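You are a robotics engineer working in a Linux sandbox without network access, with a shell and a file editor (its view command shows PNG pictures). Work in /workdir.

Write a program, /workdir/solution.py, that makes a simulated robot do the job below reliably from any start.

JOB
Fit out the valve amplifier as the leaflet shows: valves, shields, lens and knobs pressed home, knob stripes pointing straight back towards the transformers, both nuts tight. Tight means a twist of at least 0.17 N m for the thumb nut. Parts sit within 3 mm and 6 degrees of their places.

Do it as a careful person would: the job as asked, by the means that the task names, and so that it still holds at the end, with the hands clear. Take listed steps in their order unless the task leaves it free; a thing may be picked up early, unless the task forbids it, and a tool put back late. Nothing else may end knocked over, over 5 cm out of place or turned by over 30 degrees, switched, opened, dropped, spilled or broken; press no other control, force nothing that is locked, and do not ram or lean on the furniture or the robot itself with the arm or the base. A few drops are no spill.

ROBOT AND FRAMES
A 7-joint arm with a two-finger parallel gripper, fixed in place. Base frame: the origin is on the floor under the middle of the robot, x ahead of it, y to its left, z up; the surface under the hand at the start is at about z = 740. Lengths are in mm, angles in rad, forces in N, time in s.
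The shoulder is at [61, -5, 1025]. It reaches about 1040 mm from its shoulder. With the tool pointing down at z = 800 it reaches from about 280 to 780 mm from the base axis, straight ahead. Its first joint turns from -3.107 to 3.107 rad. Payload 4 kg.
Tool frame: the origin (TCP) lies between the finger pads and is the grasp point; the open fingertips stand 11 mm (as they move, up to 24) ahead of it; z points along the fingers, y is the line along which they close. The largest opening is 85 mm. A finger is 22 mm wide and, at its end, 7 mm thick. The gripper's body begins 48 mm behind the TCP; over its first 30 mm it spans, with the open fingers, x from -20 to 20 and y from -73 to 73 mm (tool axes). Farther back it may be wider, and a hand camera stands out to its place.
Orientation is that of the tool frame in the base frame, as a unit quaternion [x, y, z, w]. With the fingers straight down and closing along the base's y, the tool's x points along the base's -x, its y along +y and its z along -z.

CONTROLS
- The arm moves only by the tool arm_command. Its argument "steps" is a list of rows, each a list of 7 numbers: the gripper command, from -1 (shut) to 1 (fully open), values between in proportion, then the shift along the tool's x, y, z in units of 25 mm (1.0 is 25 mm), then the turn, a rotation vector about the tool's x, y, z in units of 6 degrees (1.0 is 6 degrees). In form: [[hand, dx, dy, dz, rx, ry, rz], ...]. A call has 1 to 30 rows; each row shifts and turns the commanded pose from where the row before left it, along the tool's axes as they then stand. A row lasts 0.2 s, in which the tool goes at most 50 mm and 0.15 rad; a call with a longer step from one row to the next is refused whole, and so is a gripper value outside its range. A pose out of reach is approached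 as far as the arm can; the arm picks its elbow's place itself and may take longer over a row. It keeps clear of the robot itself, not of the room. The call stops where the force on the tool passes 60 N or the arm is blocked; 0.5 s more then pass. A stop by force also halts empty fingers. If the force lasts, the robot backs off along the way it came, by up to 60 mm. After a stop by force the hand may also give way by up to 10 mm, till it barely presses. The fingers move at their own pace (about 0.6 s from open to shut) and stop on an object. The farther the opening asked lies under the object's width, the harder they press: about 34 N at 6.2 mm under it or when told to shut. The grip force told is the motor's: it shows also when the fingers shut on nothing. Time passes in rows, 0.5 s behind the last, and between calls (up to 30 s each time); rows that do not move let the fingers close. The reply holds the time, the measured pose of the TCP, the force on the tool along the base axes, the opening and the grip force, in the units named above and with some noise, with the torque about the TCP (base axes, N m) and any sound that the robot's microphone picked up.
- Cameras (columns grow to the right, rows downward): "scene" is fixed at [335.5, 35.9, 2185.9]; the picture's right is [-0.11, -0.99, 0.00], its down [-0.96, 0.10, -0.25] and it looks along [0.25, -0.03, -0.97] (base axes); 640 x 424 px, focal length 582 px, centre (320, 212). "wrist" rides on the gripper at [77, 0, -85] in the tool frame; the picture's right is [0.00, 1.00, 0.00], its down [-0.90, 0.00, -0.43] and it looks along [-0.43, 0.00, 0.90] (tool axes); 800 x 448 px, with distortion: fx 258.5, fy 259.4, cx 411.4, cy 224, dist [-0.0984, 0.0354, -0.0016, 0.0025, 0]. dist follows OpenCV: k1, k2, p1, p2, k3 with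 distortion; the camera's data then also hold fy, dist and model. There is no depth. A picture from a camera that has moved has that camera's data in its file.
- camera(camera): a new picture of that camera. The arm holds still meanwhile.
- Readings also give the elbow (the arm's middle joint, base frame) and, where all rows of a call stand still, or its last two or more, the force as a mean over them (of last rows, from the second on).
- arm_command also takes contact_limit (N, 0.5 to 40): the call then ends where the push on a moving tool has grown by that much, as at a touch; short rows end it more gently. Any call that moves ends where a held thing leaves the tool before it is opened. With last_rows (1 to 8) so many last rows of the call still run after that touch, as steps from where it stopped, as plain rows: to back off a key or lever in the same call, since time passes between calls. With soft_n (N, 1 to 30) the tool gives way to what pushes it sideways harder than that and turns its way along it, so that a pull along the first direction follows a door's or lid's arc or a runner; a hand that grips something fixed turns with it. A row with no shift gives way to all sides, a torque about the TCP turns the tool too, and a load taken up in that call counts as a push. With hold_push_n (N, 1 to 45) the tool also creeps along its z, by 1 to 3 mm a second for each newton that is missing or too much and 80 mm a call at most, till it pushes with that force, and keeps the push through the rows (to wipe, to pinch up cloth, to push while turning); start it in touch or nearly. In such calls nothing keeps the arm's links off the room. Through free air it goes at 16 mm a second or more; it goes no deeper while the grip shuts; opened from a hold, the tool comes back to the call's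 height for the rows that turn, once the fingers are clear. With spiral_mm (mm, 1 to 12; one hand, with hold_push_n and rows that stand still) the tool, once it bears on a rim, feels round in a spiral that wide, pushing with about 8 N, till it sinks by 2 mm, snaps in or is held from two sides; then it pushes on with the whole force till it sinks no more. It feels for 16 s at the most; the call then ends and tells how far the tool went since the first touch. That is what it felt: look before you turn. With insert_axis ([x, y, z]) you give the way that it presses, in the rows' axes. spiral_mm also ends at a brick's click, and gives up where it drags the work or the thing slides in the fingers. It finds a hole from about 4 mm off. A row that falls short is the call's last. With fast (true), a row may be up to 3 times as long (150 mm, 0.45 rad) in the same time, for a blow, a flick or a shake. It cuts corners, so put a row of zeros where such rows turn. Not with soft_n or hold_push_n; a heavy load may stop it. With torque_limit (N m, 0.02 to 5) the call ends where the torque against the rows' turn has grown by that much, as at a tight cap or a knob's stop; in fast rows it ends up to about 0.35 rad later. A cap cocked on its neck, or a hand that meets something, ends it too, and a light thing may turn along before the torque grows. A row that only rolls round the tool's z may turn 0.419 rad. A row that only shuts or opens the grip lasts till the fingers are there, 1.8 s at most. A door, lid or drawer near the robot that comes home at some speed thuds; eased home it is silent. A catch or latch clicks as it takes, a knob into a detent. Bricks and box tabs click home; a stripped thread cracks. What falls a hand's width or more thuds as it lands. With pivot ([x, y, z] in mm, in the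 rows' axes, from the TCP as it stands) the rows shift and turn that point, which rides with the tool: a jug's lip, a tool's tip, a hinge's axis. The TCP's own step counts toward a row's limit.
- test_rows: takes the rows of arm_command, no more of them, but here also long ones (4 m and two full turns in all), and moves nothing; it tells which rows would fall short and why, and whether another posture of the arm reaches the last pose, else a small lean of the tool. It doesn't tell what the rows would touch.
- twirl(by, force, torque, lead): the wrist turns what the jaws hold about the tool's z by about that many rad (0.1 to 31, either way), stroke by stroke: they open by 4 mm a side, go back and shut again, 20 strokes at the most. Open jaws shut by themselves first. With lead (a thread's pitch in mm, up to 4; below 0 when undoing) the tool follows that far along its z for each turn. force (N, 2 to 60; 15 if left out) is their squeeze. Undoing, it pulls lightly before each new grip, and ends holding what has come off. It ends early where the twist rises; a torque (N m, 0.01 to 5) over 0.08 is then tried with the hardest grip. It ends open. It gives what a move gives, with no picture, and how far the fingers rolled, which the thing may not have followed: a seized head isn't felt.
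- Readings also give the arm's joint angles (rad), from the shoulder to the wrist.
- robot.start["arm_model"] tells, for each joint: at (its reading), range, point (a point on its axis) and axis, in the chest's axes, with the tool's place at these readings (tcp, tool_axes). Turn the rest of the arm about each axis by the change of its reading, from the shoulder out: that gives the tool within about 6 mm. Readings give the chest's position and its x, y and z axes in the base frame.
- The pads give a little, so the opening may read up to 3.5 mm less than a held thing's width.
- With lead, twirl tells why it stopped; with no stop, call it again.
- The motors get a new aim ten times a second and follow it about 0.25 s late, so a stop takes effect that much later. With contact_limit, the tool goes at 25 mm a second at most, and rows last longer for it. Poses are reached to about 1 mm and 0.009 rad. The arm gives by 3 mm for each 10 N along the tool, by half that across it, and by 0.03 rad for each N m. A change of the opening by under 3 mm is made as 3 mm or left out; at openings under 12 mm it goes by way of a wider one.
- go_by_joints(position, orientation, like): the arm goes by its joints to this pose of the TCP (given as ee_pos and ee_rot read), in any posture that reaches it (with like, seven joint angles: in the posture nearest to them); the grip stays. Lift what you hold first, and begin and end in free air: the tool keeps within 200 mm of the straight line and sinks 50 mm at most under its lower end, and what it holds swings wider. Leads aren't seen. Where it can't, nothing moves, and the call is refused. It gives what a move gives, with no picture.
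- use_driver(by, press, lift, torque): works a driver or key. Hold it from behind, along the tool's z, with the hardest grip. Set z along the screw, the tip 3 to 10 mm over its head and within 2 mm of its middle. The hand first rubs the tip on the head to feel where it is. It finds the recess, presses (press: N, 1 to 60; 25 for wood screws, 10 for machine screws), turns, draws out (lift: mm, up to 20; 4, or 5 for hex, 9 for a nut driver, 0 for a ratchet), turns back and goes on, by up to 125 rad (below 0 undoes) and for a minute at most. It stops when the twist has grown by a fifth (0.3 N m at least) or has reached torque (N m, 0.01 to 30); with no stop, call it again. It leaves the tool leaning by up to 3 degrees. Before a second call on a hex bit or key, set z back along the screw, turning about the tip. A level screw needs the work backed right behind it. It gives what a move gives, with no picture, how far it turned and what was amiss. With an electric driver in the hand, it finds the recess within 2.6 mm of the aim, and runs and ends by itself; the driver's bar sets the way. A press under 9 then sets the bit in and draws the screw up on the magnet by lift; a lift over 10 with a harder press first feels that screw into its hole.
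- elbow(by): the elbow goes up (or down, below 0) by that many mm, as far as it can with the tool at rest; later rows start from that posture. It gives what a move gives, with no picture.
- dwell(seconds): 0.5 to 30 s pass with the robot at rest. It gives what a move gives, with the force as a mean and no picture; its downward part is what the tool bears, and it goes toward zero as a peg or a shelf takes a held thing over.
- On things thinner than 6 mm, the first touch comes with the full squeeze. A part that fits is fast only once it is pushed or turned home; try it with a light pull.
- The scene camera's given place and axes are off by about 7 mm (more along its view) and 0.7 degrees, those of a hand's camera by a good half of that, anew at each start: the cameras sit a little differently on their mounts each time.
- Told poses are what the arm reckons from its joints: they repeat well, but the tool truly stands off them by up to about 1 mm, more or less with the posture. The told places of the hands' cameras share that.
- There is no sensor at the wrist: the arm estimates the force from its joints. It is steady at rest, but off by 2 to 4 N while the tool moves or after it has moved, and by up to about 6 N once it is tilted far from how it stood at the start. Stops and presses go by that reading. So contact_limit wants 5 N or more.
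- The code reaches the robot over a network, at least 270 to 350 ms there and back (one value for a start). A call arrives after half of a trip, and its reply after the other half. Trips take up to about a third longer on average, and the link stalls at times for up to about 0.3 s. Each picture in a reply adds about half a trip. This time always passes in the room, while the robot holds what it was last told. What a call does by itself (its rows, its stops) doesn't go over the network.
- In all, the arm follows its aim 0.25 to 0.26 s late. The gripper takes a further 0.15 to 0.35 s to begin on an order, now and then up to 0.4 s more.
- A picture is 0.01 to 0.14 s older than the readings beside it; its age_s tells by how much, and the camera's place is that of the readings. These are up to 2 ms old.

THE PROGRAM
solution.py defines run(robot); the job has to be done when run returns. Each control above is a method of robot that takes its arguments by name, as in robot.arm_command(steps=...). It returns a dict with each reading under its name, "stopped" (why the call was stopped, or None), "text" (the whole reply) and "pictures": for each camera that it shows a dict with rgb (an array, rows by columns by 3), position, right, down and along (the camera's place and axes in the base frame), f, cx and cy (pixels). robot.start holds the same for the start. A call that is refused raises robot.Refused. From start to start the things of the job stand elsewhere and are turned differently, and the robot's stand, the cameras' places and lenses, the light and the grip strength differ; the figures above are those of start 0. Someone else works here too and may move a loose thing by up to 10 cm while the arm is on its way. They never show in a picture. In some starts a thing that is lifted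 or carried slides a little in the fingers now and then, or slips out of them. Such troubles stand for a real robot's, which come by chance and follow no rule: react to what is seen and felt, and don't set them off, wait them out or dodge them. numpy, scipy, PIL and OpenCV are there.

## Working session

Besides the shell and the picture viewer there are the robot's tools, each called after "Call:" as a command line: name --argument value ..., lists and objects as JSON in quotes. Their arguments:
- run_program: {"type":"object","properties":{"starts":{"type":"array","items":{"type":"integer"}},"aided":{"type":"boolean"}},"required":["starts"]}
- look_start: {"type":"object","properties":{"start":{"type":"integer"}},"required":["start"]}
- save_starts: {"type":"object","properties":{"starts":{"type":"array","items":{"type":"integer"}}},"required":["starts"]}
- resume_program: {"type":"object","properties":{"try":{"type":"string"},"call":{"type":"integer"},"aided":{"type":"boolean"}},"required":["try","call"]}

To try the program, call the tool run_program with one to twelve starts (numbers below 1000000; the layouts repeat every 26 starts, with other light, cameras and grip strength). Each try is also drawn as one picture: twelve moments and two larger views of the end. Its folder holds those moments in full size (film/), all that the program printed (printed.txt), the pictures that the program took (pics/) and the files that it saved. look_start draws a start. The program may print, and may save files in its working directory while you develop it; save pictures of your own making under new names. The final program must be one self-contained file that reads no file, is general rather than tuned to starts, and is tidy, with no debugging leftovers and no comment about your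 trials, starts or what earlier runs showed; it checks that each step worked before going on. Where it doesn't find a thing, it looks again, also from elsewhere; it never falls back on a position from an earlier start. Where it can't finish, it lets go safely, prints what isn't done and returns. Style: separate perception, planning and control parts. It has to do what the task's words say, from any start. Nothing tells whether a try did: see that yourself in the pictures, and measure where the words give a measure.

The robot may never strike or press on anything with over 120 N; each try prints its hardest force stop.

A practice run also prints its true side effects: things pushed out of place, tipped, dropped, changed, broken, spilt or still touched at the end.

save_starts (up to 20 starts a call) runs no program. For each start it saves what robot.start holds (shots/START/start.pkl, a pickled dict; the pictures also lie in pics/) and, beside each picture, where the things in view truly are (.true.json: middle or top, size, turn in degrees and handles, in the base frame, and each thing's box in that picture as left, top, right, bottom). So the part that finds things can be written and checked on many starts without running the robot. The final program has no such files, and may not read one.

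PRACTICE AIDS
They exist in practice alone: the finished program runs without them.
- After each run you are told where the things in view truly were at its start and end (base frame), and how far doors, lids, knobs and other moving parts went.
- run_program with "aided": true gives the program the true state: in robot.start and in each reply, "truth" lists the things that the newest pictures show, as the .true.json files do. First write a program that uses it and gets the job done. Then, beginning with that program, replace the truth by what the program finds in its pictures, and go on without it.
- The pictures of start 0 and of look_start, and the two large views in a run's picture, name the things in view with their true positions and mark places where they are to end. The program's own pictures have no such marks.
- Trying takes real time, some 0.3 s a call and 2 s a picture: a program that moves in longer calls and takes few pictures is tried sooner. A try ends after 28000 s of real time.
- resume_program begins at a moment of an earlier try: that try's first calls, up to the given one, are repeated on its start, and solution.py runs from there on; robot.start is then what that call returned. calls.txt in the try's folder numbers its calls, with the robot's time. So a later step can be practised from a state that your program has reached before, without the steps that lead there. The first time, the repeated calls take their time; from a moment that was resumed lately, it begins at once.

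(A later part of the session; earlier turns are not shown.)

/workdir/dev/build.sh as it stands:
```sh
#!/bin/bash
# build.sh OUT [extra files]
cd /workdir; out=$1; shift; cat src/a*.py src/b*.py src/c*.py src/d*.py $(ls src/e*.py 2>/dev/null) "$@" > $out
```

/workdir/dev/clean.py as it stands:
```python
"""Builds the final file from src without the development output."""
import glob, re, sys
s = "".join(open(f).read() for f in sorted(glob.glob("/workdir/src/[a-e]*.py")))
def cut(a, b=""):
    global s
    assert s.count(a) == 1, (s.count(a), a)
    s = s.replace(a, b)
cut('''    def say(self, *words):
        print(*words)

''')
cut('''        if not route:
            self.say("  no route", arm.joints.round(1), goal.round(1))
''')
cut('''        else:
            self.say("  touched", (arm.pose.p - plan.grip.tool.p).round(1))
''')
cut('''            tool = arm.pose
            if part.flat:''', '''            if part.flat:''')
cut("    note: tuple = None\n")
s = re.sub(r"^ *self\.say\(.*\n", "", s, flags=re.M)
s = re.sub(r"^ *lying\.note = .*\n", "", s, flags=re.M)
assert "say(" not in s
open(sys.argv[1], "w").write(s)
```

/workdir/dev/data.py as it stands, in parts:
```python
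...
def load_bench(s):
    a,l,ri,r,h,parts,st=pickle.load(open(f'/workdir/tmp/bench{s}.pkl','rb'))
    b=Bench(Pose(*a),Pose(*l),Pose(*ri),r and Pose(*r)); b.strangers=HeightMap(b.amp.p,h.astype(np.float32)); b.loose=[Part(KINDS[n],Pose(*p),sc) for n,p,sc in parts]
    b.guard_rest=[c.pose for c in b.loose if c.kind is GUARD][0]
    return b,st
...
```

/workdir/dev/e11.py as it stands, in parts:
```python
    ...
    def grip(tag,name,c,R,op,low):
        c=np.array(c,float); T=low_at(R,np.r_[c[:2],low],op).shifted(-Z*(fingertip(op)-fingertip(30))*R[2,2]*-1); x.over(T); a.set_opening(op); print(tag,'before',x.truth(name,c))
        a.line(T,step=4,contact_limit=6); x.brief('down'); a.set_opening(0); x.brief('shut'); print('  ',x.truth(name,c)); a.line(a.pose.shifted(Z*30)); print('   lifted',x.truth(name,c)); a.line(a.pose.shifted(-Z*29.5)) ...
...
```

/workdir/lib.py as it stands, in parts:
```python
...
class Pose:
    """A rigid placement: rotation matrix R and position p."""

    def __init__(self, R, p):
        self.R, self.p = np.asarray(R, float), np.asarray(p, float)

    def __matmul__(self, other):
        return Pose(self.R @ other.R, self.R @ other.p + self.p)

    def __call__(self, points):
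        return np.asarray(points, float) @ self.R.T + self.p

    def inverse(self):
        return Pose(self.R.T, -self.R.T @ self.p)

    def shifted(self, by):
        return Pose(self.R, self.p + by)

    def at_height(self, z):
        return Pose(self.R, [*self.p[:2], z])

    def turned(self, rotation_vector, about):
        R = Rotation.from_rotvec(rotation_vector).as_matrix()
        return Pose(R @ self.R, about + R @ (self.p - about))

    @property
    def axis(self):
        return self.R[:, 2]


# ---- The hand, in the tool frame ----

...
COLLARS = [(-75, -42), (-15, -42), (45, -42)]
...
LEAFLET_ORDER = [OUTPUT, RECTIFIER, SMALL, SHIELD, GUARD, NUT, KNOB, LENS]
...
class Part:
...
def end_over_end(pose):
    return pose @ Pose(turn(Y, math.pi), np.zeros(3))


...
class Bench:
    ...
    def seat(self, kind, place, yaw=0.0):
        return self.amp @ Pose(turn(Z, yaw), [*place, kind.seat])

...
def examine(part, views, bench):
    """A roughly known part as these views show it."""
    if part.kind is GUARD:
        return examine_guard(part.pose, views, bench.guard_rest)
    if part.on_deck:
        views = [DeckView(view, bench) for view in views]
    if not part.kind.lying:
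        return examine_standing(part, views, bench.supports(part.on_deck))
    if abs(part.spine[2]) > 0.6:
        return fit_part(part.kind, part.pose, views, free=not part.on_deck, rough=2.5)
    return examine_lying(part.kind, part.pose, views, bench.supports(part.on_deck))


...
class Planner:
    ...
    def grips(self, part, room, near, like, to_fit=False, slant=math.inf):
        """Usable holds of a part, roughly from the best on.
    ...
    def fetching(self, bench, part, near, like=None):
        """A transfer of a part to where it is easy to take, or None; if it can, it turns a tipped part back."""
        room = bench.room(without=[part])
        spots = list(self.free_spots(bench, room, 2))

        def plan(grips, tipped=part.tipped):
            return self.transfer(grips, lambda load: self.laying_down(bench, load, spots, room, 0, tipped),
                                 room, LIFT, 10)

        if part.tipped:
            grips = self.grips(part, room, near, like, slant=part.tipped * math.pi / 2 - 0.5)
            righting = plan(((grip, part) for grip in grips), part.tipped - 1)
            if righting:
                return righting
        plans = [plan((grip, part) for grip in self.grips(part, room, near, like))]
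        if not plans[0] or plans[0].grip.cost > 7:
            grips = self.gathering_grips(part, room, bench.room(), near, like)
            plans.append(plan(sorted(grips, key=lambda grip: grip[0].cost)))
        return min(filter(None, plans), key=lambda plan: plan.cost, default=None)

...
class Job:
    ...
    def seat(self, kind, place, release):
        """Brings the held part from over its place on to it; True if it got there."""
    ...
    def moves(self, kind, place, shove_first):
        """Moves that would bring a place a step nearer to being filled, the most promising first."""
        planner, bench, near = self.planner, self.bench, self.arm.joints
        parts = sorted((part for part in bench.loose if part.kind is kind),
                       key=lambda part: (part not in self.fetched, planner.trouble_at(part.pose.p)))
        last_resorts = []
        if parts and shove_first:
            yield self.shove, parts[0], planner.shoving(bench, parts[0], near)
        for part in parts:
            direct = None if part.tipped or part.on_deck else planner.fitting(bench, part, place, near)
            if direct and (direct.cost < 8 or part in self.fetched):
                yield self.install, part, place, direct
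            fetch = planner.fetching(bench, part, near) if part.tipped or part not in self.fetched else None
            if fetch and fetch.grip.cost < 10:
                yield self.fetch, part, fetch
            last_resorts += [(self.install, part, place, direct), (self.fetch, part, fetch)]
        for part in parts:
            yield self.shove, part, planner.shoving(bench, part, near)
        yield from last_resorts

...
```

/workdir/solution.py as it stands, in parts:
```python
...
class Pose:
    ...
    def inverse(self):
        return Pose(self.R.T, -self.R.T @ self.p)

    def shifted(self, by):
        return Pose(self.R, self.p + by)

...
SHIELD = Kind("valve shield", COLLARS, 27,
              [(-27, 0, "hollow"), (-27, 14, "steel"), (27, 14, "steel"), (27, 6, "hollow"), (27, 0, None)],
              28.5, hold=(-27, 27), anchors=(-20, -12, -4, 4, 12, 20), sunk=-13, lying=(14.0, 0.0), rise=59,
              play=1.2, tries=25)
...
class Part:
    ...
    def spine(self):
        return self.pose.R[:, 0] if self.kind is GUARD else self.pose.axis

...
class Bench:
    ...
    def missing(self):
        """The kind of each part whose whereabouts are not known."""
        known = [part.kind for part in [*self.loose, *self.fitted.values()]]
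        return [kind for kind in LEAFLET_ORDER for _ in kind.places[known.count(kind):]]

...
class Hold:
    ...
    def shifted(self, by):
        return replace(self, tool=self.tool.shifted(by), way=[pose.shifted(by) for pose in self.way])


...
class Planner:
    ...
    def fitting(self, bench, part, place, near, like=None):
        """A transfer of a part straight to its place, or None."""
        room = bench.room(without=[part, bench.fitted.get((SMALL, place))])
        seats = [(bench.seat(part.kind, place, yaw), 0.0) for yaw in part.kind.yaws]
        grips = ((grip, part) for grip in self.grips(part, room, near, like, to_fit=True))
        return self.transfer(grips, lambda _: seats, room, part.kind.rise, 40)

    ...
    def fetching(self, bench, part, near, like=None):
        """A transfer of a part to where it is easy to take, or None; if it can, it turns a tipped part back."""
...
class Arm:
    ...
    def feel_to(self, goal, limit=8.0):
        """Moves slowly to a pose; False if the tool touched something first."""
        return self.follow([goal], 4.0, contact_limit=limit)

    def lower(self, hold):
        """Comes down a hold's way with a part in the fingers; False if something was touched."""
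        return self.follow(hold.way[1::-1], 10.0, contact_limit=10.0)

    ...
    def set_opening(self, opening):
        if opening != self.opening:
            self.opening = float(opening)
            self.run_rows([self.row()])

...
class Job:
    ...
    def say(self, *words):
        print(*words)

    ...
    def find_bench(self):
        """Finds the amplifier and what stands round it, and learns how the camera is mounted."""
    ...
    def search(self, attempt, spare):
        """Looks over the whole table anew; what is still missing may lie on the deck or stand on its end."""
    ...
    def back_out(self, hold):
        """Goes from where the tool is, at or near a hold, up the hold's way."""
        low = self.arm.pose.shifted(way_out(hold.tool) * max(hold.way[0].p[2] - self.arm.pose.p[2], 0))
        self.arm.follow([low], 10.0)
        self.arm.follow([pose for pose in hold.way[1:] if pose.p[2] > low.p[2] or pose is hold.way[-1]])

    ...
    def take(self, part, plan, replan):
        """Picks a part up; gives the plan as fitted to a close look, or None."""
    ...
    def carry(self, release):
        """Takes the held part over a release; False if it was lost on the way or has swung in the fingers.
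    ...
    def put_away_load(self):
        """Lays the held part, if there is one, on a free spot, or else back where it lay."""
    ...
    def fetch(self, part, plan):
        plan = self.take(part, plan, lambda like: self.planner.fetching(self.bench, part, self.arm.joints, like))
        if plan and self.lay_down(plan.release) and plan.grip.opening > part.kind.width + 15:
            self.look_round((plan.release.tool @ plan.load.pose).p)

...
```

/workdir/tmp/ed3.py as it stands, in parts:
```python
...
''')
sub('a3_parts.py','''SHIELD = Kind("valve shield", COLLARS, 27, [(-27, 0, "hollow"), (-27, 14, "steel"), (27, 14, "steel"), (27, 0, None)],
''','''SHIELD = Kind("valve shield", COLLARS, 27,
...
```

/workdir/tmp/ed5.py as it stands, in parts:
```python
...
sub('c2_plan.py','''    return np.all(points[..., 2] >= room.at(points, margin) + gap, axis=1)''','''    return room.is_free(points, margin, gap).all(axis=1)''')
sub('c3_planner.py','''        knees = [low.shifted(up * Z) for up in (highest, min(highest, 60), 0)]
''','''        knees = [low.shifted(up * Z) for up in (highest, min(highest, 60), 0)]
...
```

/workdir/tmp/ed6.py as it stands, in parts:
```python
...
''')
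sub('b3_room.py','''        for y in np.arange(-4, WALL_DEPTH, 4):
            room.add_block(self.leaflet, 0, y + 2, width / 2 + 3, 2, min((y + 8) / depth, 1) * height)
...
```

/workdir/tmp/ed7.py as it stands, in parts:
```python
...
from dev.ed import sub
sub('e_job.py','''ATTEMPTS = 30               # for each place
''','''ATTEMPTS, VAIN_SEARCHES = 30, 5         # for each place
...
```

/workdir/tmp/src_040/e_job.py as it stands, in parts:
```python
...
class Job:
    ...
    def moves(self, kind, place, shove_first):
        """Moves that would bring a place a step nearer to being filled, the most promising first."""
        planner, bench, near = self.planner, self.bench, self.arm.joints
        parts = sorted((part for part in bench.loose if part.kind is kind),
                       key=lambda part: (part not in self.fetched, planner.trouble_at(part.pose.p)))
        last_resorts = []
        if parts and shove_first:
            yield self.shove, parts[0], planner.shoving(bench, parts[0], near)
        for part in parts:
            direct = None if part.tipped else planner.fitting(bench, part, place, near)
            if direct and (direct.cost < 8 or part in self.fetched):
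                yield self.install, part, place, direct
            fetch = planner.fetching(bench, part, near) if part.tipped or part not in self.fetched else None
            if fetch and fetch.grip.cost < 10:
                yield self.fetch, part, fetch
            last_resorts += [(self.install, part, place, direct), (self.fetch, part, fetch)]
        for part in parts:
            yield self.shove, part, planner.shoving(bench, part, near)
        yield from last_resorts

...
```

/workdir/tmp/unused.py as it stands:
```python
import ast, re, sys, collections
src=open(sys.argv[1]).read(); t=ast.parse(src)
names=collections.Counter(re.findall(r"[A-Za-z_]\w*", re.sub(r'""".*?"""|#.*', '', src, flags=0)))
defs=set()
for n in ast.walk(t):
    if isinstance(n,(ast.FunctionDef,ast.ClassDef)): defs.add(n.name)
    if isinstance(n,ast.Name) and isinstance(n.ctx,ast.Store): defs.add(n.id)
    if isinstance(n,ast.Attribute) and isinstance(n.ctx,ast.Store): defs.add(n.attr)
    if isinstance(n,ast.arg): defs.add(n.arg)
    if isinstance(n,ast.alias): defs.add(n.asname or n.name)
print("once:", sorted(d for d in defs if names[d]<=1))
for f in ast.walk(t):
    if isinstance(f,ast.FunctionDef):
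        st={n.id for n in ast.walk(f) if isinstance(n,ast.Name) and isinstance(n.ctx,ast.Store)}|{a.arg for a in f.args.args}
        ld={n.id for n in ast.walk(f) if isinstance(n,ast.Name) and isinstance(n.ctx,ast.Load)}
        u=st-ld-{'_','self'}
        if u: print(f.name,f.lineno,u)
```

```bash
cd /workdir; cat runs/056_start1030/say.txt; diff tmp/dry_053.txt tmp/dry_056.txt | grep '^>' | head -3; python - <<'E'
import re
A={l.split()[0]:l.split(None,2)[2] for l in open('tmp/dry_053.txt')}; B={l.split()[0]:l.split(None,2)[2] for l in open('tmp/dry_056.txt')}
print(len(B))
for k in B:
    if A[k]!=B[k]: print(k,A[k],k,B[k])
E
```

```text
7 small valve (-75, -42) shove [564. 173.] 0 0
12   seen 0.67 moved 1.3 0 None
18   shoved [-0.3 -0.6  7.1]
28 small valve (-75, -42) shove [564. 169.] 0 0
35   seen 0.76 moved 0.7 3 None
41   shoved [ 0.8 -0.5  6.5]
53 small valve (-75, -42) shove [564. 160.] 0 0
59   seen 0.65 moved 4.5 4 None
64   shoved [ 1.   2.  -0.1]
74 small valve (-75, -42) shove [536. 173.] 0 0
79   seen 0.65 moved 0.6 3 None
85   shoved [-0.5  0.4  6.7]
96 small valve (-75, -42) shove [535. 165.] 0 0
101   seen 0.65 moved 4.5 4 None
107   shoved [ 1.2 -0.4 -0.2]
117 small valve (-75, -42) shove [515. 181.] 0 0
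122   seen 0.71 moved 1.3 1 None
127   shoved [3.5 5.3 0.6]
138 small valve search
167 small valve (-75, -42) shove [514. 174.] 0 0
172   seen 0.75 moved 1.3 2 None
178   shoved [ 6.8 14.6 -2.2]
189 small valve (-75, -42) fetch [512. 173.] 0 9.1
193   seen 0.75 moved 0.4 2 None
197   gap -0.8 off [-0.7  0.1  0.8]
peak MB 360
> 1 17s ou . f.>. | re . | sm f.>. f.>. w36/0_.>. | va . 7 . | va . | th . . | kn . . . . | la f.>f8>.
> 2 18s ou . w23/0_.>. | re f.>. | sm . 8 . | va . 7 f.>. | va . | th . . | kn . . . . | la f.>f8>.
> 3 17s ou . f.>. | re 7 | sm w24/0_8>. 7 f.>. | va . 7 f.>. | va . | th . . | kn . . . . | la f.>f8>.
26
18 ou . f.>8 | re 7 | sm f.>. 7 . | va f.>. f.>. w36/0_.!>. | va . | th . . | kn . . . . | la f.>f8>.
 18 ou . f.>8 | re 7 | sm f.>. 7 . | va f.>. f.>. w36/0_.>. | va . | th . . | kn . . . . | la f.>f8>.

21 ou 8 f.>. | re f.>7 | sm f.>. f.>. . | va . . T9>T15>w11/10_9!>. | va . | th . . | kn . . . . | la f.>f8>.
 21 ou 8 f.>. | re f.>7 | sm f.>. f.>. . | va . . T9>T15>w11/10_9>. | va . | th . . | kn . . . . | la f.>f8>.
```

View /workdir/runs/056_start1030/film.png

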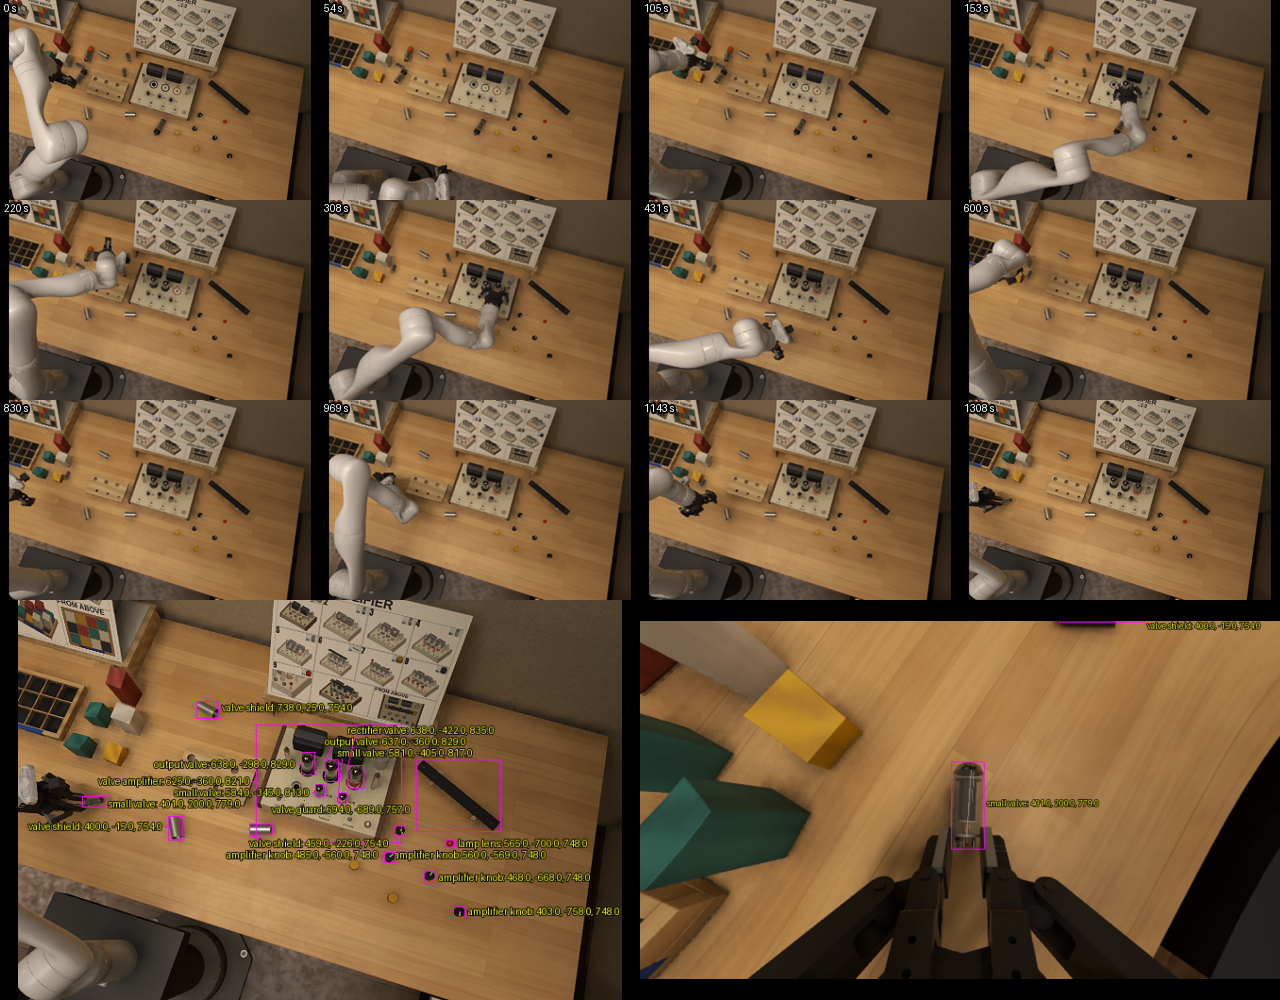

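```bash
cd /workdir; cat > dev/deck2.py <<'E'

def _work(self):
    self.find_bench()
    b, arm = self.bench, self.arm
    spots = [(-136, 46), (105, -45), (-125, -45), (-30, -12), (135, 35)]
    k = int(abs(b.amp.p[1])) % len(spots)
    for spot in spots[k:] + spots[:k]:
        for part in [p for p in b.loose if p.kind is SHIELD]:
            plan = self.planner.fitting(b, part, spot, arm.joints)
            if plan and plan.cost < 9:
                break
        else:
            continue
        plan = self.take(part, plan, lambda like: self.planner.fitting(b, part, spot, arm.joints, like))
        if plan and self.carry(plan.release) and arm.lower(plan.release):
            arm.feel_to(plan.release.tool.shifted(-3 * Z), 5)
            self.load = None
            arm.set_opening(plan.release.opening)
            self.back_out(plan.release)
            self.say("STOOD", spot)
            break
        self.put_away_load()
    for attempt in range(4):
        fallen = [p for p in b.loose if p.on_deck]
        if not fallen and not b.missing():
            break
        if not fallen:
            self.search(attempt, [])
        fallen = [p for p in b.loose if p.on_deck]
        self.say("  deck", [(p.kind.name, b.amp.inverse()(p.pose.p).round(), p.spine.round(1), round(float(p.score), 2)) for p in fallen], [k.name for k in b.missing()])
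        plan = fallen and self.planner.fetching(b, fallen[0], arm.joints)
        if plan:
            self.fetch(fallen[0], plan)
            self.put_away_load()
    self.say("END", [k.name for k in b.missing()], [p.on_deck for p in b.loose if p.kind is SHIELD])
Job.work = _work
DEV_LIMIT = 480
E
dev/build.sh solution.py dev/deck2.py dev/wrap.py
```

```text
(no output)
```

Call:
run_program --starts '[17,2,5,8]' --aided true

```text
start 17: the program ran to its end; ended at 293 s after 119 calls; force stops 0; side effects: none; picture: runs/057_start17/film.png
truly, at the start (base frame, mm): valve amplifier middle [675.0, -110.0, 821.0], turned -90.0 degrees; valve guard middle [718.0, -422.0, 757.0], turned -86.0 degrees; small valve middle [504.0, -46.0, 750.0], turned 45.0 degrees; small valve middle [712.0, 127.0, 750.0], turned 139.0 degrees; small valve middle [519.0, 309.0, 750.0], turned 149.0 degrees; output valve middle [781.0, 124.0, 755.0], turned 67.0 degrees; output valve middle [521.0, 36.0, 755.0], turned 134.0 degrees; rectifier valve middle [514.0, 206.0, 761.0], turned -95.0 degrees; valve shield middle [796.0, 250.0, 754.0], turned -54.0 degrees; valve shield middle [765.0, 179.0, 754.0], turned 113.0 degrees; valve shield middle [874.0, 215.0, 754.0], turned 177.0 degrees; amplifier knob middle [579.0, -319.0, 748.0], turned -70.0 degrees; amplifier knob middle [568.0, -379.0, 748.0], turned 50.0 degrees; amplifier knob middle [644.0, -429.0, 748.0], turned -82.0 degrees; amplifier knob middle [564.0, -503.0, 748.0], turned -8.0 degrees; lamp lens middle [592.0, -448.0, 748.0], turned -135.0 degrees
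truly, at the end (base frame, mm): valve amplifier middle [675.0, -110.0, 821.0], turned -90.0 degrees; valve guard middle [718.0, -422.0, 757.0], turned -86.0 degrees; small valve middle [504.0, -46.0, 750.0], turned 45.0 degrees; small valve middle [712.0, 127.0, 750.0], turned 139.0 degrees; small valve middle [519.0, 309.0, 750.0], turned 149.0 degrees; output valve middle [781.0, 124.0, 755.0], turned 67.0 degrees; output valve middle [521.0, 36.0, 755.0], turned 134.0 degrees; valve shield middle [796.0, 250.0, 754.0], turned -54.0 degrees; valve shield middle [765.0, 179.0, 754.0], turned 113.0 degrees; valve shield middle [395.0, 350.0, 754.0], turned -134.0 degrees; amplifier knob middle [579.0, -319.0, 748.0], turned -70.0 degrees; amplifier knob middle [568.0, -379.0, 748.0], turned 50.0 degrees; amplifier knob middle [644.0, -429.0, 748.0], turned -82.0 degrees; amplifier knob middle [564.0, -503.0, 748.0], turned -8.0 degrees; lamp lens middle [592.0, -448.0, 748.0], turned -135.0 degrees; thumb nut middle [518.0, -328.0, 747.0], turned 130.0 degrees
Not fitted: output valve, output valve, rectifier valve, small valve, small valve, small valve, valve shield, valve shield, valve shield, valve guard, thumb nut, thumb nut, knob, knob, knob, knob, lamp lens

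start 2: the program ran to its end; ended at 284 s after 102 calls; force stops 0; side effects: none; picture: runs/057_start2/film.png
truly, at the start (base frame, mm): valve amplifier middle [675.0, -60.0, 821.0], turned -90.0 degrees; valve guard middle [681.0, -428.0, 757.0], turned -113.0 degrees; small valve middle [352.0, 49.0, 750.0], turned 140.0 degrees; small valve middle [523.0, 6.0, 750.0], turned -86.0 degrees; small valve middle [673.0, 253.0, 773.0], turned 178.0 degrees; output valve middle [901.0, 331.0, 755.0], turned -17.0 degrees; output valve middle [389.0, 98.0, 755.0], turned -169.0 degrees; rectifier valve middle [720.0, 409.0, 758.0], turned 57.0 degrees; valve shield middle [794.0, 227.0, 754.0], turned 84.0 degrees; valve shield middle [472.0, 126.0, 754.0], turned -37.0 degrees; valve shield middle [374.0, -11.0, 754.0], turned 15.0 degrees; amplifier knob middle [411.0, -156.0, 748.0], turned 145.0 degrees; amplifier knob middle [509.0, -333.0, 748.0], turned -116.0 degrees; amplifier knob middle [548.0, -279.0, 748.0], turned -95.0 degrees; amplifier knob middle [566.0, -367.0, 748.0], turned -18.0 degrees; lamp lens middle [589.0, -408.0, 748.0], turned -102.0 degrees
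truly, at the end (base frame, mm): valve amplifier middle [675.0, -60.0, 821.0], turned -90.0 degrees; valve guard middle [681.0, -428.0, 757.0], turned -113.0 degrees; small valve middle [352.0, 49.0, 750.0], turned 140.0 degrees; small valve middle [523.0, 6.0, 750.0], turned -86.0 degrees; small valve middle [673.0, 253.0, 773.0], turned 178.0 degrees; output valve middle [901.0, 331.0, 755.0], turned -17.0 degrees; output valve middle [389.0, 98.0, 755.0], turned -169.0 degrees; rectifier valve middle [720.0, 409.0, 758.0], turned 57.0 degrees; valve shield middle [794.0, 227.0, 754.0], turned 84.0 degrees; valve shield middle [662.0, -31.0, 819.0], turned -108.0 degrees; valve shield middle [374.0, -11.0, 754.0], turned 15.0 degrees; amplifier knob middle [411.0, -156.0, 748.0], turned 145.0 degrees; amplifier knob middle [509.0, -333.0, 748.0], turned -116.0 degrees; amplifier knob middle [548.0, -279.0, 748.0], turned -95.0 degrees; amplifier knob middle [566.0, -367.0, 748.0], turned -18.0 degrees; lamp lens middle [589.0, -408.0, 748.0], turned -102.0 degrees
Not fitted: output valve, output valve, rectifier valve, small valve, small valve, small valve, valve shield, valve shield, valve shield, valve guard, thumb nut, thumb nut, knob, knob, knob, knob, lamp lens

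start 5: the program ran to its end; ended at 290 s after 118 calls; force stops 0; side effects: none; picture: runs/057_start5/film.png
truly, at the start (base frame, mm): valve amplifier middle [625.0, -260.0, 821.0], turned -90.0 degrees; valve guard middle [691.0, -616.0, 757.0], turned -79.0 degrees; small valve middle [864.0, 115.0, 750.0], turned -107.0 degrees; small valve middle [446.0, 135.0, 750.0], turned 172.0 degrees; small valve middle [439.0, -234.0, 750.0], turned -98.0 degrees; output valve middle [839.0, 172.0, 755.0], turned 128.0 degrees; output valve middle [380.0, -141.0, 755.0], turned 15.0 degrees; rectifier valve middle [683.0, 170.0, 758.0], turned -52.0 degrees; valve shield middle [759.0, 27.0, 754.0], turned 67.0 degrees; valve shield middle [452.0, -158.0, 754.0], turned -23.0 degrees; valve shield middle [713.0, -48.0, 754.0], turned -92.0 degrees; amplifier knob middle [587.0, -468.0, 748.0], turned 135.0 degrees; amplifier knob middle [512.0, -490.0, 748.0], turned -145.0 degrees; amplifier knob middle [485.0, -582.0, 748.0], turned 25.0 degrees; amplifier knob middle [455.0, -660.0, 748.0], turned 98.0 degrees; lamp lens middle [563.0, -625.0, 748.0], turned -154.0 degrees
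truly, at the end (base frame, mm): valve amplifier middle [625.0, -260.0, 821.0], turned -90.0 degrees; valve guard middle [691.0, -616.0, 757.0], turned -79.0 degrees; small valve middle [864.0, 115.0, 750.0], turned -107.0 degrees; small valve middle [446.0, 135.0, 750.0], turned 172.0 degrees; small valve middle [439.0, -234.0, 750.0], turned -98.0 degrees; output valve middle [839.0, 172.0, 755.0], turned 128.0 degrees; output valve middle [380.0, -141.0, 755.0], turned 15.0 degrees; rectifier valve middle [683.0, 170.0, 758.0], turned -52.0 degrees; valve shield middle [395.0, 301.0, 754.0], turned -138.0 degrees; valve shield middle [452.0, -158.0, 754.0], turned -23.0 degrees; valve shield middle [713.0, -48.0, 754.0], turned -92.0 degrees; amplifier knob middle [587.0, -468.0, 748.0], turned 135.0 degrees; amplifier knob middle [512.0, -490.0, 748.0], turned -145.0 degrees; amplifier knob middle [485.0, -582.0, 748.0], turned 25.0 degrees; amplifier knob middle [455.0, -660.0, 748.0], turned 98.0 degrees; lamp lens middle [563.0, -625.0, 748.0], turned -154.0 degrees
Not fitted: output valve, output valve, rectifier valve, small valve, small valve, small valve, valve shield, valve shield, valve shield, valve guard, thumb nut, thumb nut, knob, knob, knob, knob, lamp lens

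start 8: the program ran to its end; ended at 298 s after 118 calls; force stops 0; side effects: none; picture: runs/057_start8/film.png
truly, at the start (base frame, mm): valve amplifier middle [725.0, -110.0, 821.0], turned -90.0 degrees; valve guard middle [836.0, -444.0, 757.0], turned -67.0 degrees; small valve middle [562.0, 62.0, 750.0], turned -138.0 degrees; small valve middle [846.0, 282.0, 750.0], turned 155.0 degrees; small valve middle [756.0, 267.0, 750.0], turned -174.0 degrees; output valve middle [548.0, -5.0, 755.0], turned -11.0 degrees; output valve middle [848.0, 149.0, 755.0], turned -37.0 degrees; rectifier valve middle [808.0, 311.0, 758.0], turned -153.0 degrees; valve shield middle [537.0, 335.0, 754.0], turned 39.0 degrees; valve shield middle [401.0, 169.0, 754.0], turned 66.0 degrees; valve shield middle [633.0, 318.0, 754.0], turned -153.0 degrees; amplifier knob middle [443.0, -219.0, 748.0], turned 127.0 degrees; amplifier knob middle [493.0, -300.0, 748.0], turned -138.0 degrees; amplifier knob middle [700.0, -455.0, 748.0], turned -46.0 degrees; amplifier knob middle [569.0, -394.0, 748.0], turned 21.0 degrees; lamp lens middle [410.0, -365.0, 748.0], turned -121.0 degrees
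truly, at the end (base frame, mm): valve amplifier middle [725.0, -110.0, 821.0], turned -90.0 degrees; valve guard middle [836.0, -444.0, 757.0], turned -67.0 degrees; small valve middle [562.0, 62.0, 750.0], turned -138.0 degrees; small valve middle [846.0, 282.0, 750.0], turned 155.0 degrees; small valve middle [756.0, 267.0, 750.0], turned -174.0 degrees; output valve middle [548.0, -5.0, 755.0], turned -11.0 degrees; output valve middle [848.0, 149.0, 755.0], turned -37.0 degrees; rectifier valve middle [808.0, 311.0, 758.0], turned -153.0 degrees; valve shield middle [537.0, 335.0, 754.0], turned 39.0 degrees; valve shield middle [431.0, 304.0, 754.0], turned 39.0 degrees; valve shield middle [633.0, 318.0, 754.0], turned -153.0 degrees; amplifier knob middle [443.0, -219.0, 748.0], turned 127.0 degrees; amplifier knob middle [493.0, -300.0, 748.0], turned -138.0 degrees; amplifier knob middle [700.0, -455.0, 748.0], turned -46.0 degrees; amplifier knob middle [569.0, -394.0, 748.0], turned 21.0 degrees; lamp lens middle [410.0, -365.0, 748.0], turned -121.0 degrees
Not fitted: output valve, output valve, rectifier valve, small valve, small valve, small valve, valve shield, valve shield, valve shield, valve guard, thumb nut, thumb nut, knob, knob, knob, knob, lamp lens
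```

```bash
cd /workdir; for d in runs/057*; do echo $d; cat $d/say.txt; done
```

```text
runs/057_start17
43   seen 0.64 moved 1.6 6 None
48   gap -0.1 off [-0.6 -0.3 -0.6]
57 STOOD (-136, 46)
99   deck [('valve shield', array([-135.,   47.,   27.]), array([0., 0., 1.]), 0.55)] []
104   seen 0.67 moved 0.4 0 None
109   gap -0.9 off [-0.7 -0.1 -1. ]
115   laid [-0.   0.2 -1.2]
118 END [] [np.False_, np.False_, np.False_]
peak MB 471
runs/057_start2
45   seen 0.81 moved 0.9 0 None
50   gap -0.1 off [-0.1  0.2 -0.1]
53   refused [-0.1  0.7 -0.2  1.2 -0.3  1.7  2.4] [-0.5  0.8 -0.1  1.1 -0.8  1.5 -1.2]
60 STOOD (-30, -12)
101   deck [('valve shield', array([-30., -14.,  27.]), array([0., 0., 1.]), 0.62)] []
101   deck [('valve shield', array([-30., -14.,  27.]), array([0., 0., 1.]), 0.62)] []
101   deck [('valve shield', array([-30., -14.,  27.]), array([0., 0., 1.]), 0.62)] []
101   deck [('valve shield', array([-30., -14.,  27.]), array([0., 0., 1.]), 0.62)] []
101 END [] [np.False_, np.False_, np.True_]
peak MB 474
runs/057_start5
43   seen 0.89 moved 0.4 1 None
48   gap -0.9 off [-0.3 -0.1 -0.2]
51   refused [ 0.3  1.   0.1  0.5  0.4  1.7 -2.2] [0.3 1.  0.1 1.  1.  1.6 1.1]
58 STOOD (-136, 46)
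100   deck [('valve shield', array([-136.,   46.,   27.]), array([0., 0., 1.]), 0.72)] []
104   seen 0.76 moved 0.2 0 None
108   gap -0.9 off [-0.1 -0.5  0.5]
114   laid [-0.3  0.3 -1.5]
117 END [] [np.False_, np.False_, np.False_]
peak MB 472
runs/057_start8
44   seen 0.83 moved 0.7 2 None
48   gap -0.2 off [-0.5 -0.1 -0.5]
51   refused [ 0.9  0.8  0.4  1.2  0.2  1.9 -2.5] [0.4 1.1 0.1 0.5 0.7 1.6 1.5]
58 STOOD (-136, 46)
99   deck [('valve shield', array([-136.,   46.,   27.]), array([0., 0., 1.]), 0.58)] []
104   seen 0.64 moved 0.9 0 None
108   gap -0.2 off [-0.3 -0.6 -0.8]
114   laid [-0.3  0.1 -1.6]
117 END [] [np.False_, np.False_, np.False_]
peak MB 470
```

```bash
cd /workdir; export OMP_NUM_THREADS=1; dev/build.sh lib.py; cat > tmp/q8.py <<'E'
import sys; sys.path.insert(0,'/workdir')
from dev.data import *
import time
for s,spot,flip,full in ((2,(-30,-14),0,0),(2,(-30,-14),1,0),(2,(105,-45),0,1),(5,(105,-45),1,1),(5,(-125,-45),0,1),(13,(-125,-45),1,1),(8,(135,35),0,1),(8,(15,-68),0,1),(8,(15,-68),1,1)):
    b,st=load_bench(s); job=Job(type('R',(),{'start':st})); job.bench=b
    if full:
        for kind in LEAFLET_ORDER[:3]:
            for place in kind.places: b.fitted[kind,place]=Part(kind,b.seat(kind,place))
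    pose=b.seat(SHIELD,spot); part=Part(SHIELD,end_over_end(pose) if flip else pose,0.6); b.loose=[p for p in b.loose if p.kind not in LEAFLET_ORDER[:4]]+[part]
    t=time.time(); f=job.planner.fetching(b,part,job.arm.joints); t1=time.time(); d=job.planner.fitting(b,part,COLLARS[0],job.arm.joints)
    print(s,spot,flip,f and (round(f.grip.cost,1),round(f.release.cost,1)),round(t1-t,1),d and round(d.cost,1),round(time.time()-t1,1),flush=True)
E
python tmp/q8.py
```

```text
2 (-30, -14) 0 None 16.5 2.0 0.7
2 (-30, -14) 1 None 15.1 None 0.3
2 (105, -45) 0 None 16.9 2.0 0.9
5 (105, -45) 1 None 17.3 None 0.3
5 (-125, -45) 0 None 16.6 1.8 0.6
13 (-125, -45) 1 None 17.2 None 0.3
8 (135, 35) 0 None 15.6 None 0.6
8 (15, -68) 0 (np.float64(4.4), np.float64(0.9)) 2.5 2.5 0.7
8 (15, -68) 1 (np.float64(4.4), np.float64(0.8)) 2.5 None 0.3
```

```bash
cd /workdir; export OMP_NUM_THREADS=1; cat > tmp/ed8.py <<'E'
import sys; sys.path.insert(0,'/workdir')
from dev.ed import sub
sub('a3_parts.py','''    @property
    def yaw(self):''','''    @property
    def on_end(self):
        return bool(self.kind.lying) and abs(self.spine[2]) > 0.6

    @property
    def yaw(self):''')
sub('b3_room.py','''    if abs(part.spine[2]) > 0.6:
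''','''    if part.on_end:
''')
sub('c3_planner.py','''        plans = [plan((grip, part) for grip in self.grips(part, room, near, like))]
''','''        steepest = 0.87 if part.on_end else math.inf        # what is held along its length cannot be laid flat
        plans = [plan((grip, part) for grip in self.grips(part, room, near, like)
                      if abs(grip.tool.axis @ part.spine) < steepest)]
''')
sub('e_job.py','''            direct = None if part.tipped or part.on_deck else planner.fitting(bench, part, place, near)
            if direct and (direct.cost < 8 or part in self.fetched):
''','''            direct = None if part.tipped else planner.fitting(bench, part, place, near)
            if direct and not part.on_deck and (direct.cost < 8 or part in self.fetched):
''')
E
python tmp/ed8.py; dev/build.sh lib.py; python tmp/q8.py; python tmp/p1.py v2 +small
```

```text
2 (-30, -14) 0 (np.float64(2.1), np.float64(2.4)) 1.7 2.0 0.7
2 (-30, -14) 1 (np.float64(2.1), np.float64(2.3)) 1.5 None 0.3
2 (105, -45) 0 (np.float64(2.1), np.float64(2.4)) 1.8 2.0 0.8
5 (105, -45) 1 (np.float64(1.7), np.float64(2.4)) 1.3 None 0.3
5 (-125, -45) 0 (np.float64(2.4), np.float64(2.4)) 1.5 1.8 0.7
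13 (-125, -45) 1 (np.float64(1.7), np.float64(2.2)) 1.8 None 0.3
8 (135, 35) 0 None 14.8 None 0.5
8 (15, -68) 0 (np.float64(3.5), np.float64(1.2)) 1.2 2.5 0.6
8 (15, -68) 1 (np.float64(3.5), np.float64(1.1)) 1.1 None 0.3
small valve (45, -42) True [-108. -472. -100.] slant 45 roll 0 load [ 1.8  0.  25.6] open 14.0 14.0 grip z [ 0.55 -0.45 -0.71] 5.0 0.5
small valve (-15, -42) True [ -66. -303. -100.] slant 67 roll 0 load [ 6.   0.  22.5] open 14.0 14.0 grip z [-0.02  0.38 -0.92] 6.0 1.6
small valve (-75, -42) True [-314. -154.  -77.] slant 0 roll 3 load [-0.   0.  19.1] open 14.0 14.0 grip z [ 0.01  0.38 -0.92] 2.1 0.1
2 2s sm . 8 .
```

```bash
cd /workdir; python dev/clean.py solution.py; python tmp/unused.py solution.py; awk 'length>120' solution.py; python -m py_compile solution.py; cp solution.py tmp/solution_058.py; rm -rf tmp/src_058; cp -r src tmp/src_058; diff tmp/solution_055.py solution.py
```

```text
once: ['__matmul__']
164a165
> NEXT_RISER = Pose(np.eye(3), [-822, -45, 0])        # that of the workplace to the left, at its nearest
223c224,225
< SHIELD = Kind("valve shield", COLLARS, 27, [(-27, 0, "hollow"), (-27, 14, "steel"), (27, 14, "steel"), (27, 0, None)],
---
> SHIELD = Kind("valve shield", COLLARS, 27,
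>               [(-27, 0, "hollow"), (-27, 14, "steel"), (27, 14, "steel"), (27, 6, "hollow"), (27, 0, None)],
268a271,274
>     def on_end(self):
>         return bool(self.kind.lying) and abs(self.spine[2]) > 0.6
> 
>     @property
1071,1072c1077,1085
<     def over_deck(self, points):
<         return np.all(np.abs(self.amp.inverse()(points)[..., :2]) < [165, 115], axis=-1)
---
>     def over_deck(self, points, margin=-5):
>         return np.all(np.abs(self.amp.inverse()(points)[..., :2]) + margin < [160, 110], axis=-1)
> 
>     def beside_stranger(self, points):
>         """True for points in the margin by which a stranger is mapped wider than it is."""
>         if not self.strangers:
>             return False
>         here, *around = (self.strangers.at(points + 10 * side) > TABLE_Z for side in (0, X, -X, Y, -Y))
>         return here & ~np.all(around, axis=0)
1076c1089,1091
<         return np.where(self.strangers.at(points) > TABLE_Z, 1.55, 1.0) if self.strangers else 1.0
---
>         if not self.strangers:
>             return 1.0
>         return np.where(self.beside_stranger(points), 1.15, np.where(self.strangers.at(points) > TABLE_Z, 1.55, 1.0))
1080c1095,1096
<         return (self.on_table(points, -25) & (room.at(points) < DECK_Z - 5)) / self.doubt_at(points)
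---
>         free = (room.at(points) < DECK_Z - 5) | self.beside_stranger(points)
>         return (self.on_table(points, -25) & free) / self.doubt_at(points)
1104a1121,1122
>         for part in self.loose:
>             room.erase(part.points(4.0), 2)
1110,1112c1128,1131
<         for y in np.arange(-4, WALL_DEPTH, 4):
<             room.add_block(self.leaflet, 0, y + 2, width / 2 + 3, 2, min((y + 8) / depth, 1) * height)
<         room.add_block(self.riser, 0, WALL_DEPTH / 2, RISER_HALF_WIDTH, WALL_DEPTH / 2 + RISER_OVERHANG, 2)
---
>         for riser, leaflet in ((self.riser, self.leaflet), [self.riser @ NEXT_RISER] * 2):
>             for y in np.arange(-4, WALL_DEPTH + 44, 4):
>                 room.add_block(leaflet, 0, y + 2, width / 2 + 3, 2, min((y + 8) / depth, 1) * height)
>             room.add_block(riser, 0, WALL_DEPTH / 2, RISER_HALF_WIDTH, WALL_DEPTH / 2 + RISER_OVERHANG, 2)
1144c1163,1165
<         return (np.vstack([ground] + [fit * (1 - ground) for fit in others]) * 255).astype(np.uint8)
---
>         fits = dict(zip(COLOURS, [ground] + [fit * (1 - ground) for fit in others]))
>         fits["steel"] = np.maximum(fits["steel"], 0.3 * deck * (1 - wood))      # it mirrors the deck
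>         return (np.vstack(list(fits.values())) * 255).astype(np.uint8)
1183,1184c1204,1205
<     if abs(part.spine[2]) > 0.6:
<         return fit_part(part.kind, part.pose, views, free=True, rough=2.5)
---
>     if part.on_end:
>         return fit_part(part.kind, part.pose, views, free=not part.on_deck, rough=2.5)
1214a1236,1244
> def propose_on_end(views, wanted, centre, half, screens, trust):
>     """Rough valves and shields of the wanted kinds that stand on end in a square round a centre, on its level."""
>     for kind in {kind for kind in wanted if kind.lying}:
>         upright = Pose(np.eye(3), (centre[2] + kind.top) * Z)
>         poses = [upright, end_over_end(upright)] if kind is SHIELD else [upright]
>         for part in propose(views, {kind: poses}, centre + (2 * kind.top - 5) * Z, half, screens, trust):
>             yield from (Part(kind, pose.shifted(part.pose.p * [1, 1, 0])) for pose in poses)
> 
> 
1216c1246
<     """The likeliest parts of the wanted kinds among what lies on the amplifier's deck."""
---
>     """The likeliest parts of the wanted kinds among what lies or stands on the amplifier's deck."""
1219,1221c1249,1253
<     proposed = propose(deck_views, resting_models(wanted, DECK_Z), bench.amp.p + 14 * Z, 230, (), bench.over_deck)
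<     found = [examine(part, best_views(part.pose.p, views, 4, room.clear_sight), bench) for part in proposed]
<     return likeliest(found, wanted, bench)
---
>     resting = propose(deck_views, resting_models(wanted, DECK_Z), bench.amp.p + 14 * Z, 230, (), bench.over_deck)
>     found = [examine(part, best_views(part.pose.p, views, 4, room.clear_sight), bench) for part in resting]
>     on_end = (fit_part(part.kind, part.pose, best_views(part.pose.p, deck_views, 4, room.clear_sight))
>               for part in propose_on_end(deck_views, wanted, bench.amp.p, 230, (), bench.over_deck))
>     return likeliest(found + [part for part in on_end if bench.over_deck(part.pose.p, 8)], wanted, bench)
1226,1233c1258,1260
<     room, found = bench.room(), []
<     for kind in {kind for kind in wanted if kind.lying}:
<         upright = Pose(np.eye(3), (TABLE_Z + kind.top) * Z)
<         poses = [upright, end_over_end(upright)] if kind is SHIELD else [upright]
<         level = [*bench.amp.p[:2], TABLE_Z + 2 * kind.top - 5]
<         for part in propose(views, {kind: poses}, level, 760, bench.screens(), functools.partial(bench.trust_at, room)):
<             near = best_views(part.pose.p, views, 4, room.clear_sight)
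<             found += [fit_part(kind, pose.shifted(part.pose.p * [1, 1, 0]), near) for pose in poses]
---
>     room, centre = bench.room(), bench.amp.at_height(TABLE_Z).p
>     proposed = propose_on_end(views, wanted, centre, 760, bench.screens(), functools.partial(bench.trust_at, room))
>     found = [fit_part(part.kind, part.pose, best_views(part.pose.p, views, 4, room.clear_sight)) for part in proposed]
1685c1712,1714
<         plans = [plan((grip, part) for grip in self.grips(part, room, near, like))]
---
>         steepest = 0.87 if part.on_end else math.inf        # what is held along its length cannot be laid flat
>         plans = [plan((grip, part) for grip in self.grips(part, room, near, like)
>                       if abs(grip.tool.axis @ part.spine) < steepest)]
2024c2053
< ATTEMPTS = 30               # for each place
---
> ATTEMPTS, VAIN_SEARCHES = 30, 5         # for each place
2428,2429c2457,2458
<             direct = None if part.tipped or part.on_deck else planner.fitting(bench, part, place, near)
<             if direct and (direct.cost < 8 or part in self.fetched):
---
>             direct = None if part.tipped else planner.fitting(bench, part, place, near)
>             if direct and not part.on_deck and (direct.cost < 8 or part in self.fetched):
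2440c2469
<         setbacks = 0
---
>         setbacks = idle = 0
2450a2480,2482
>             idle = 0 if action else idle + 1
>             if idle > VAIN_SEARCHES:
>                 break
```

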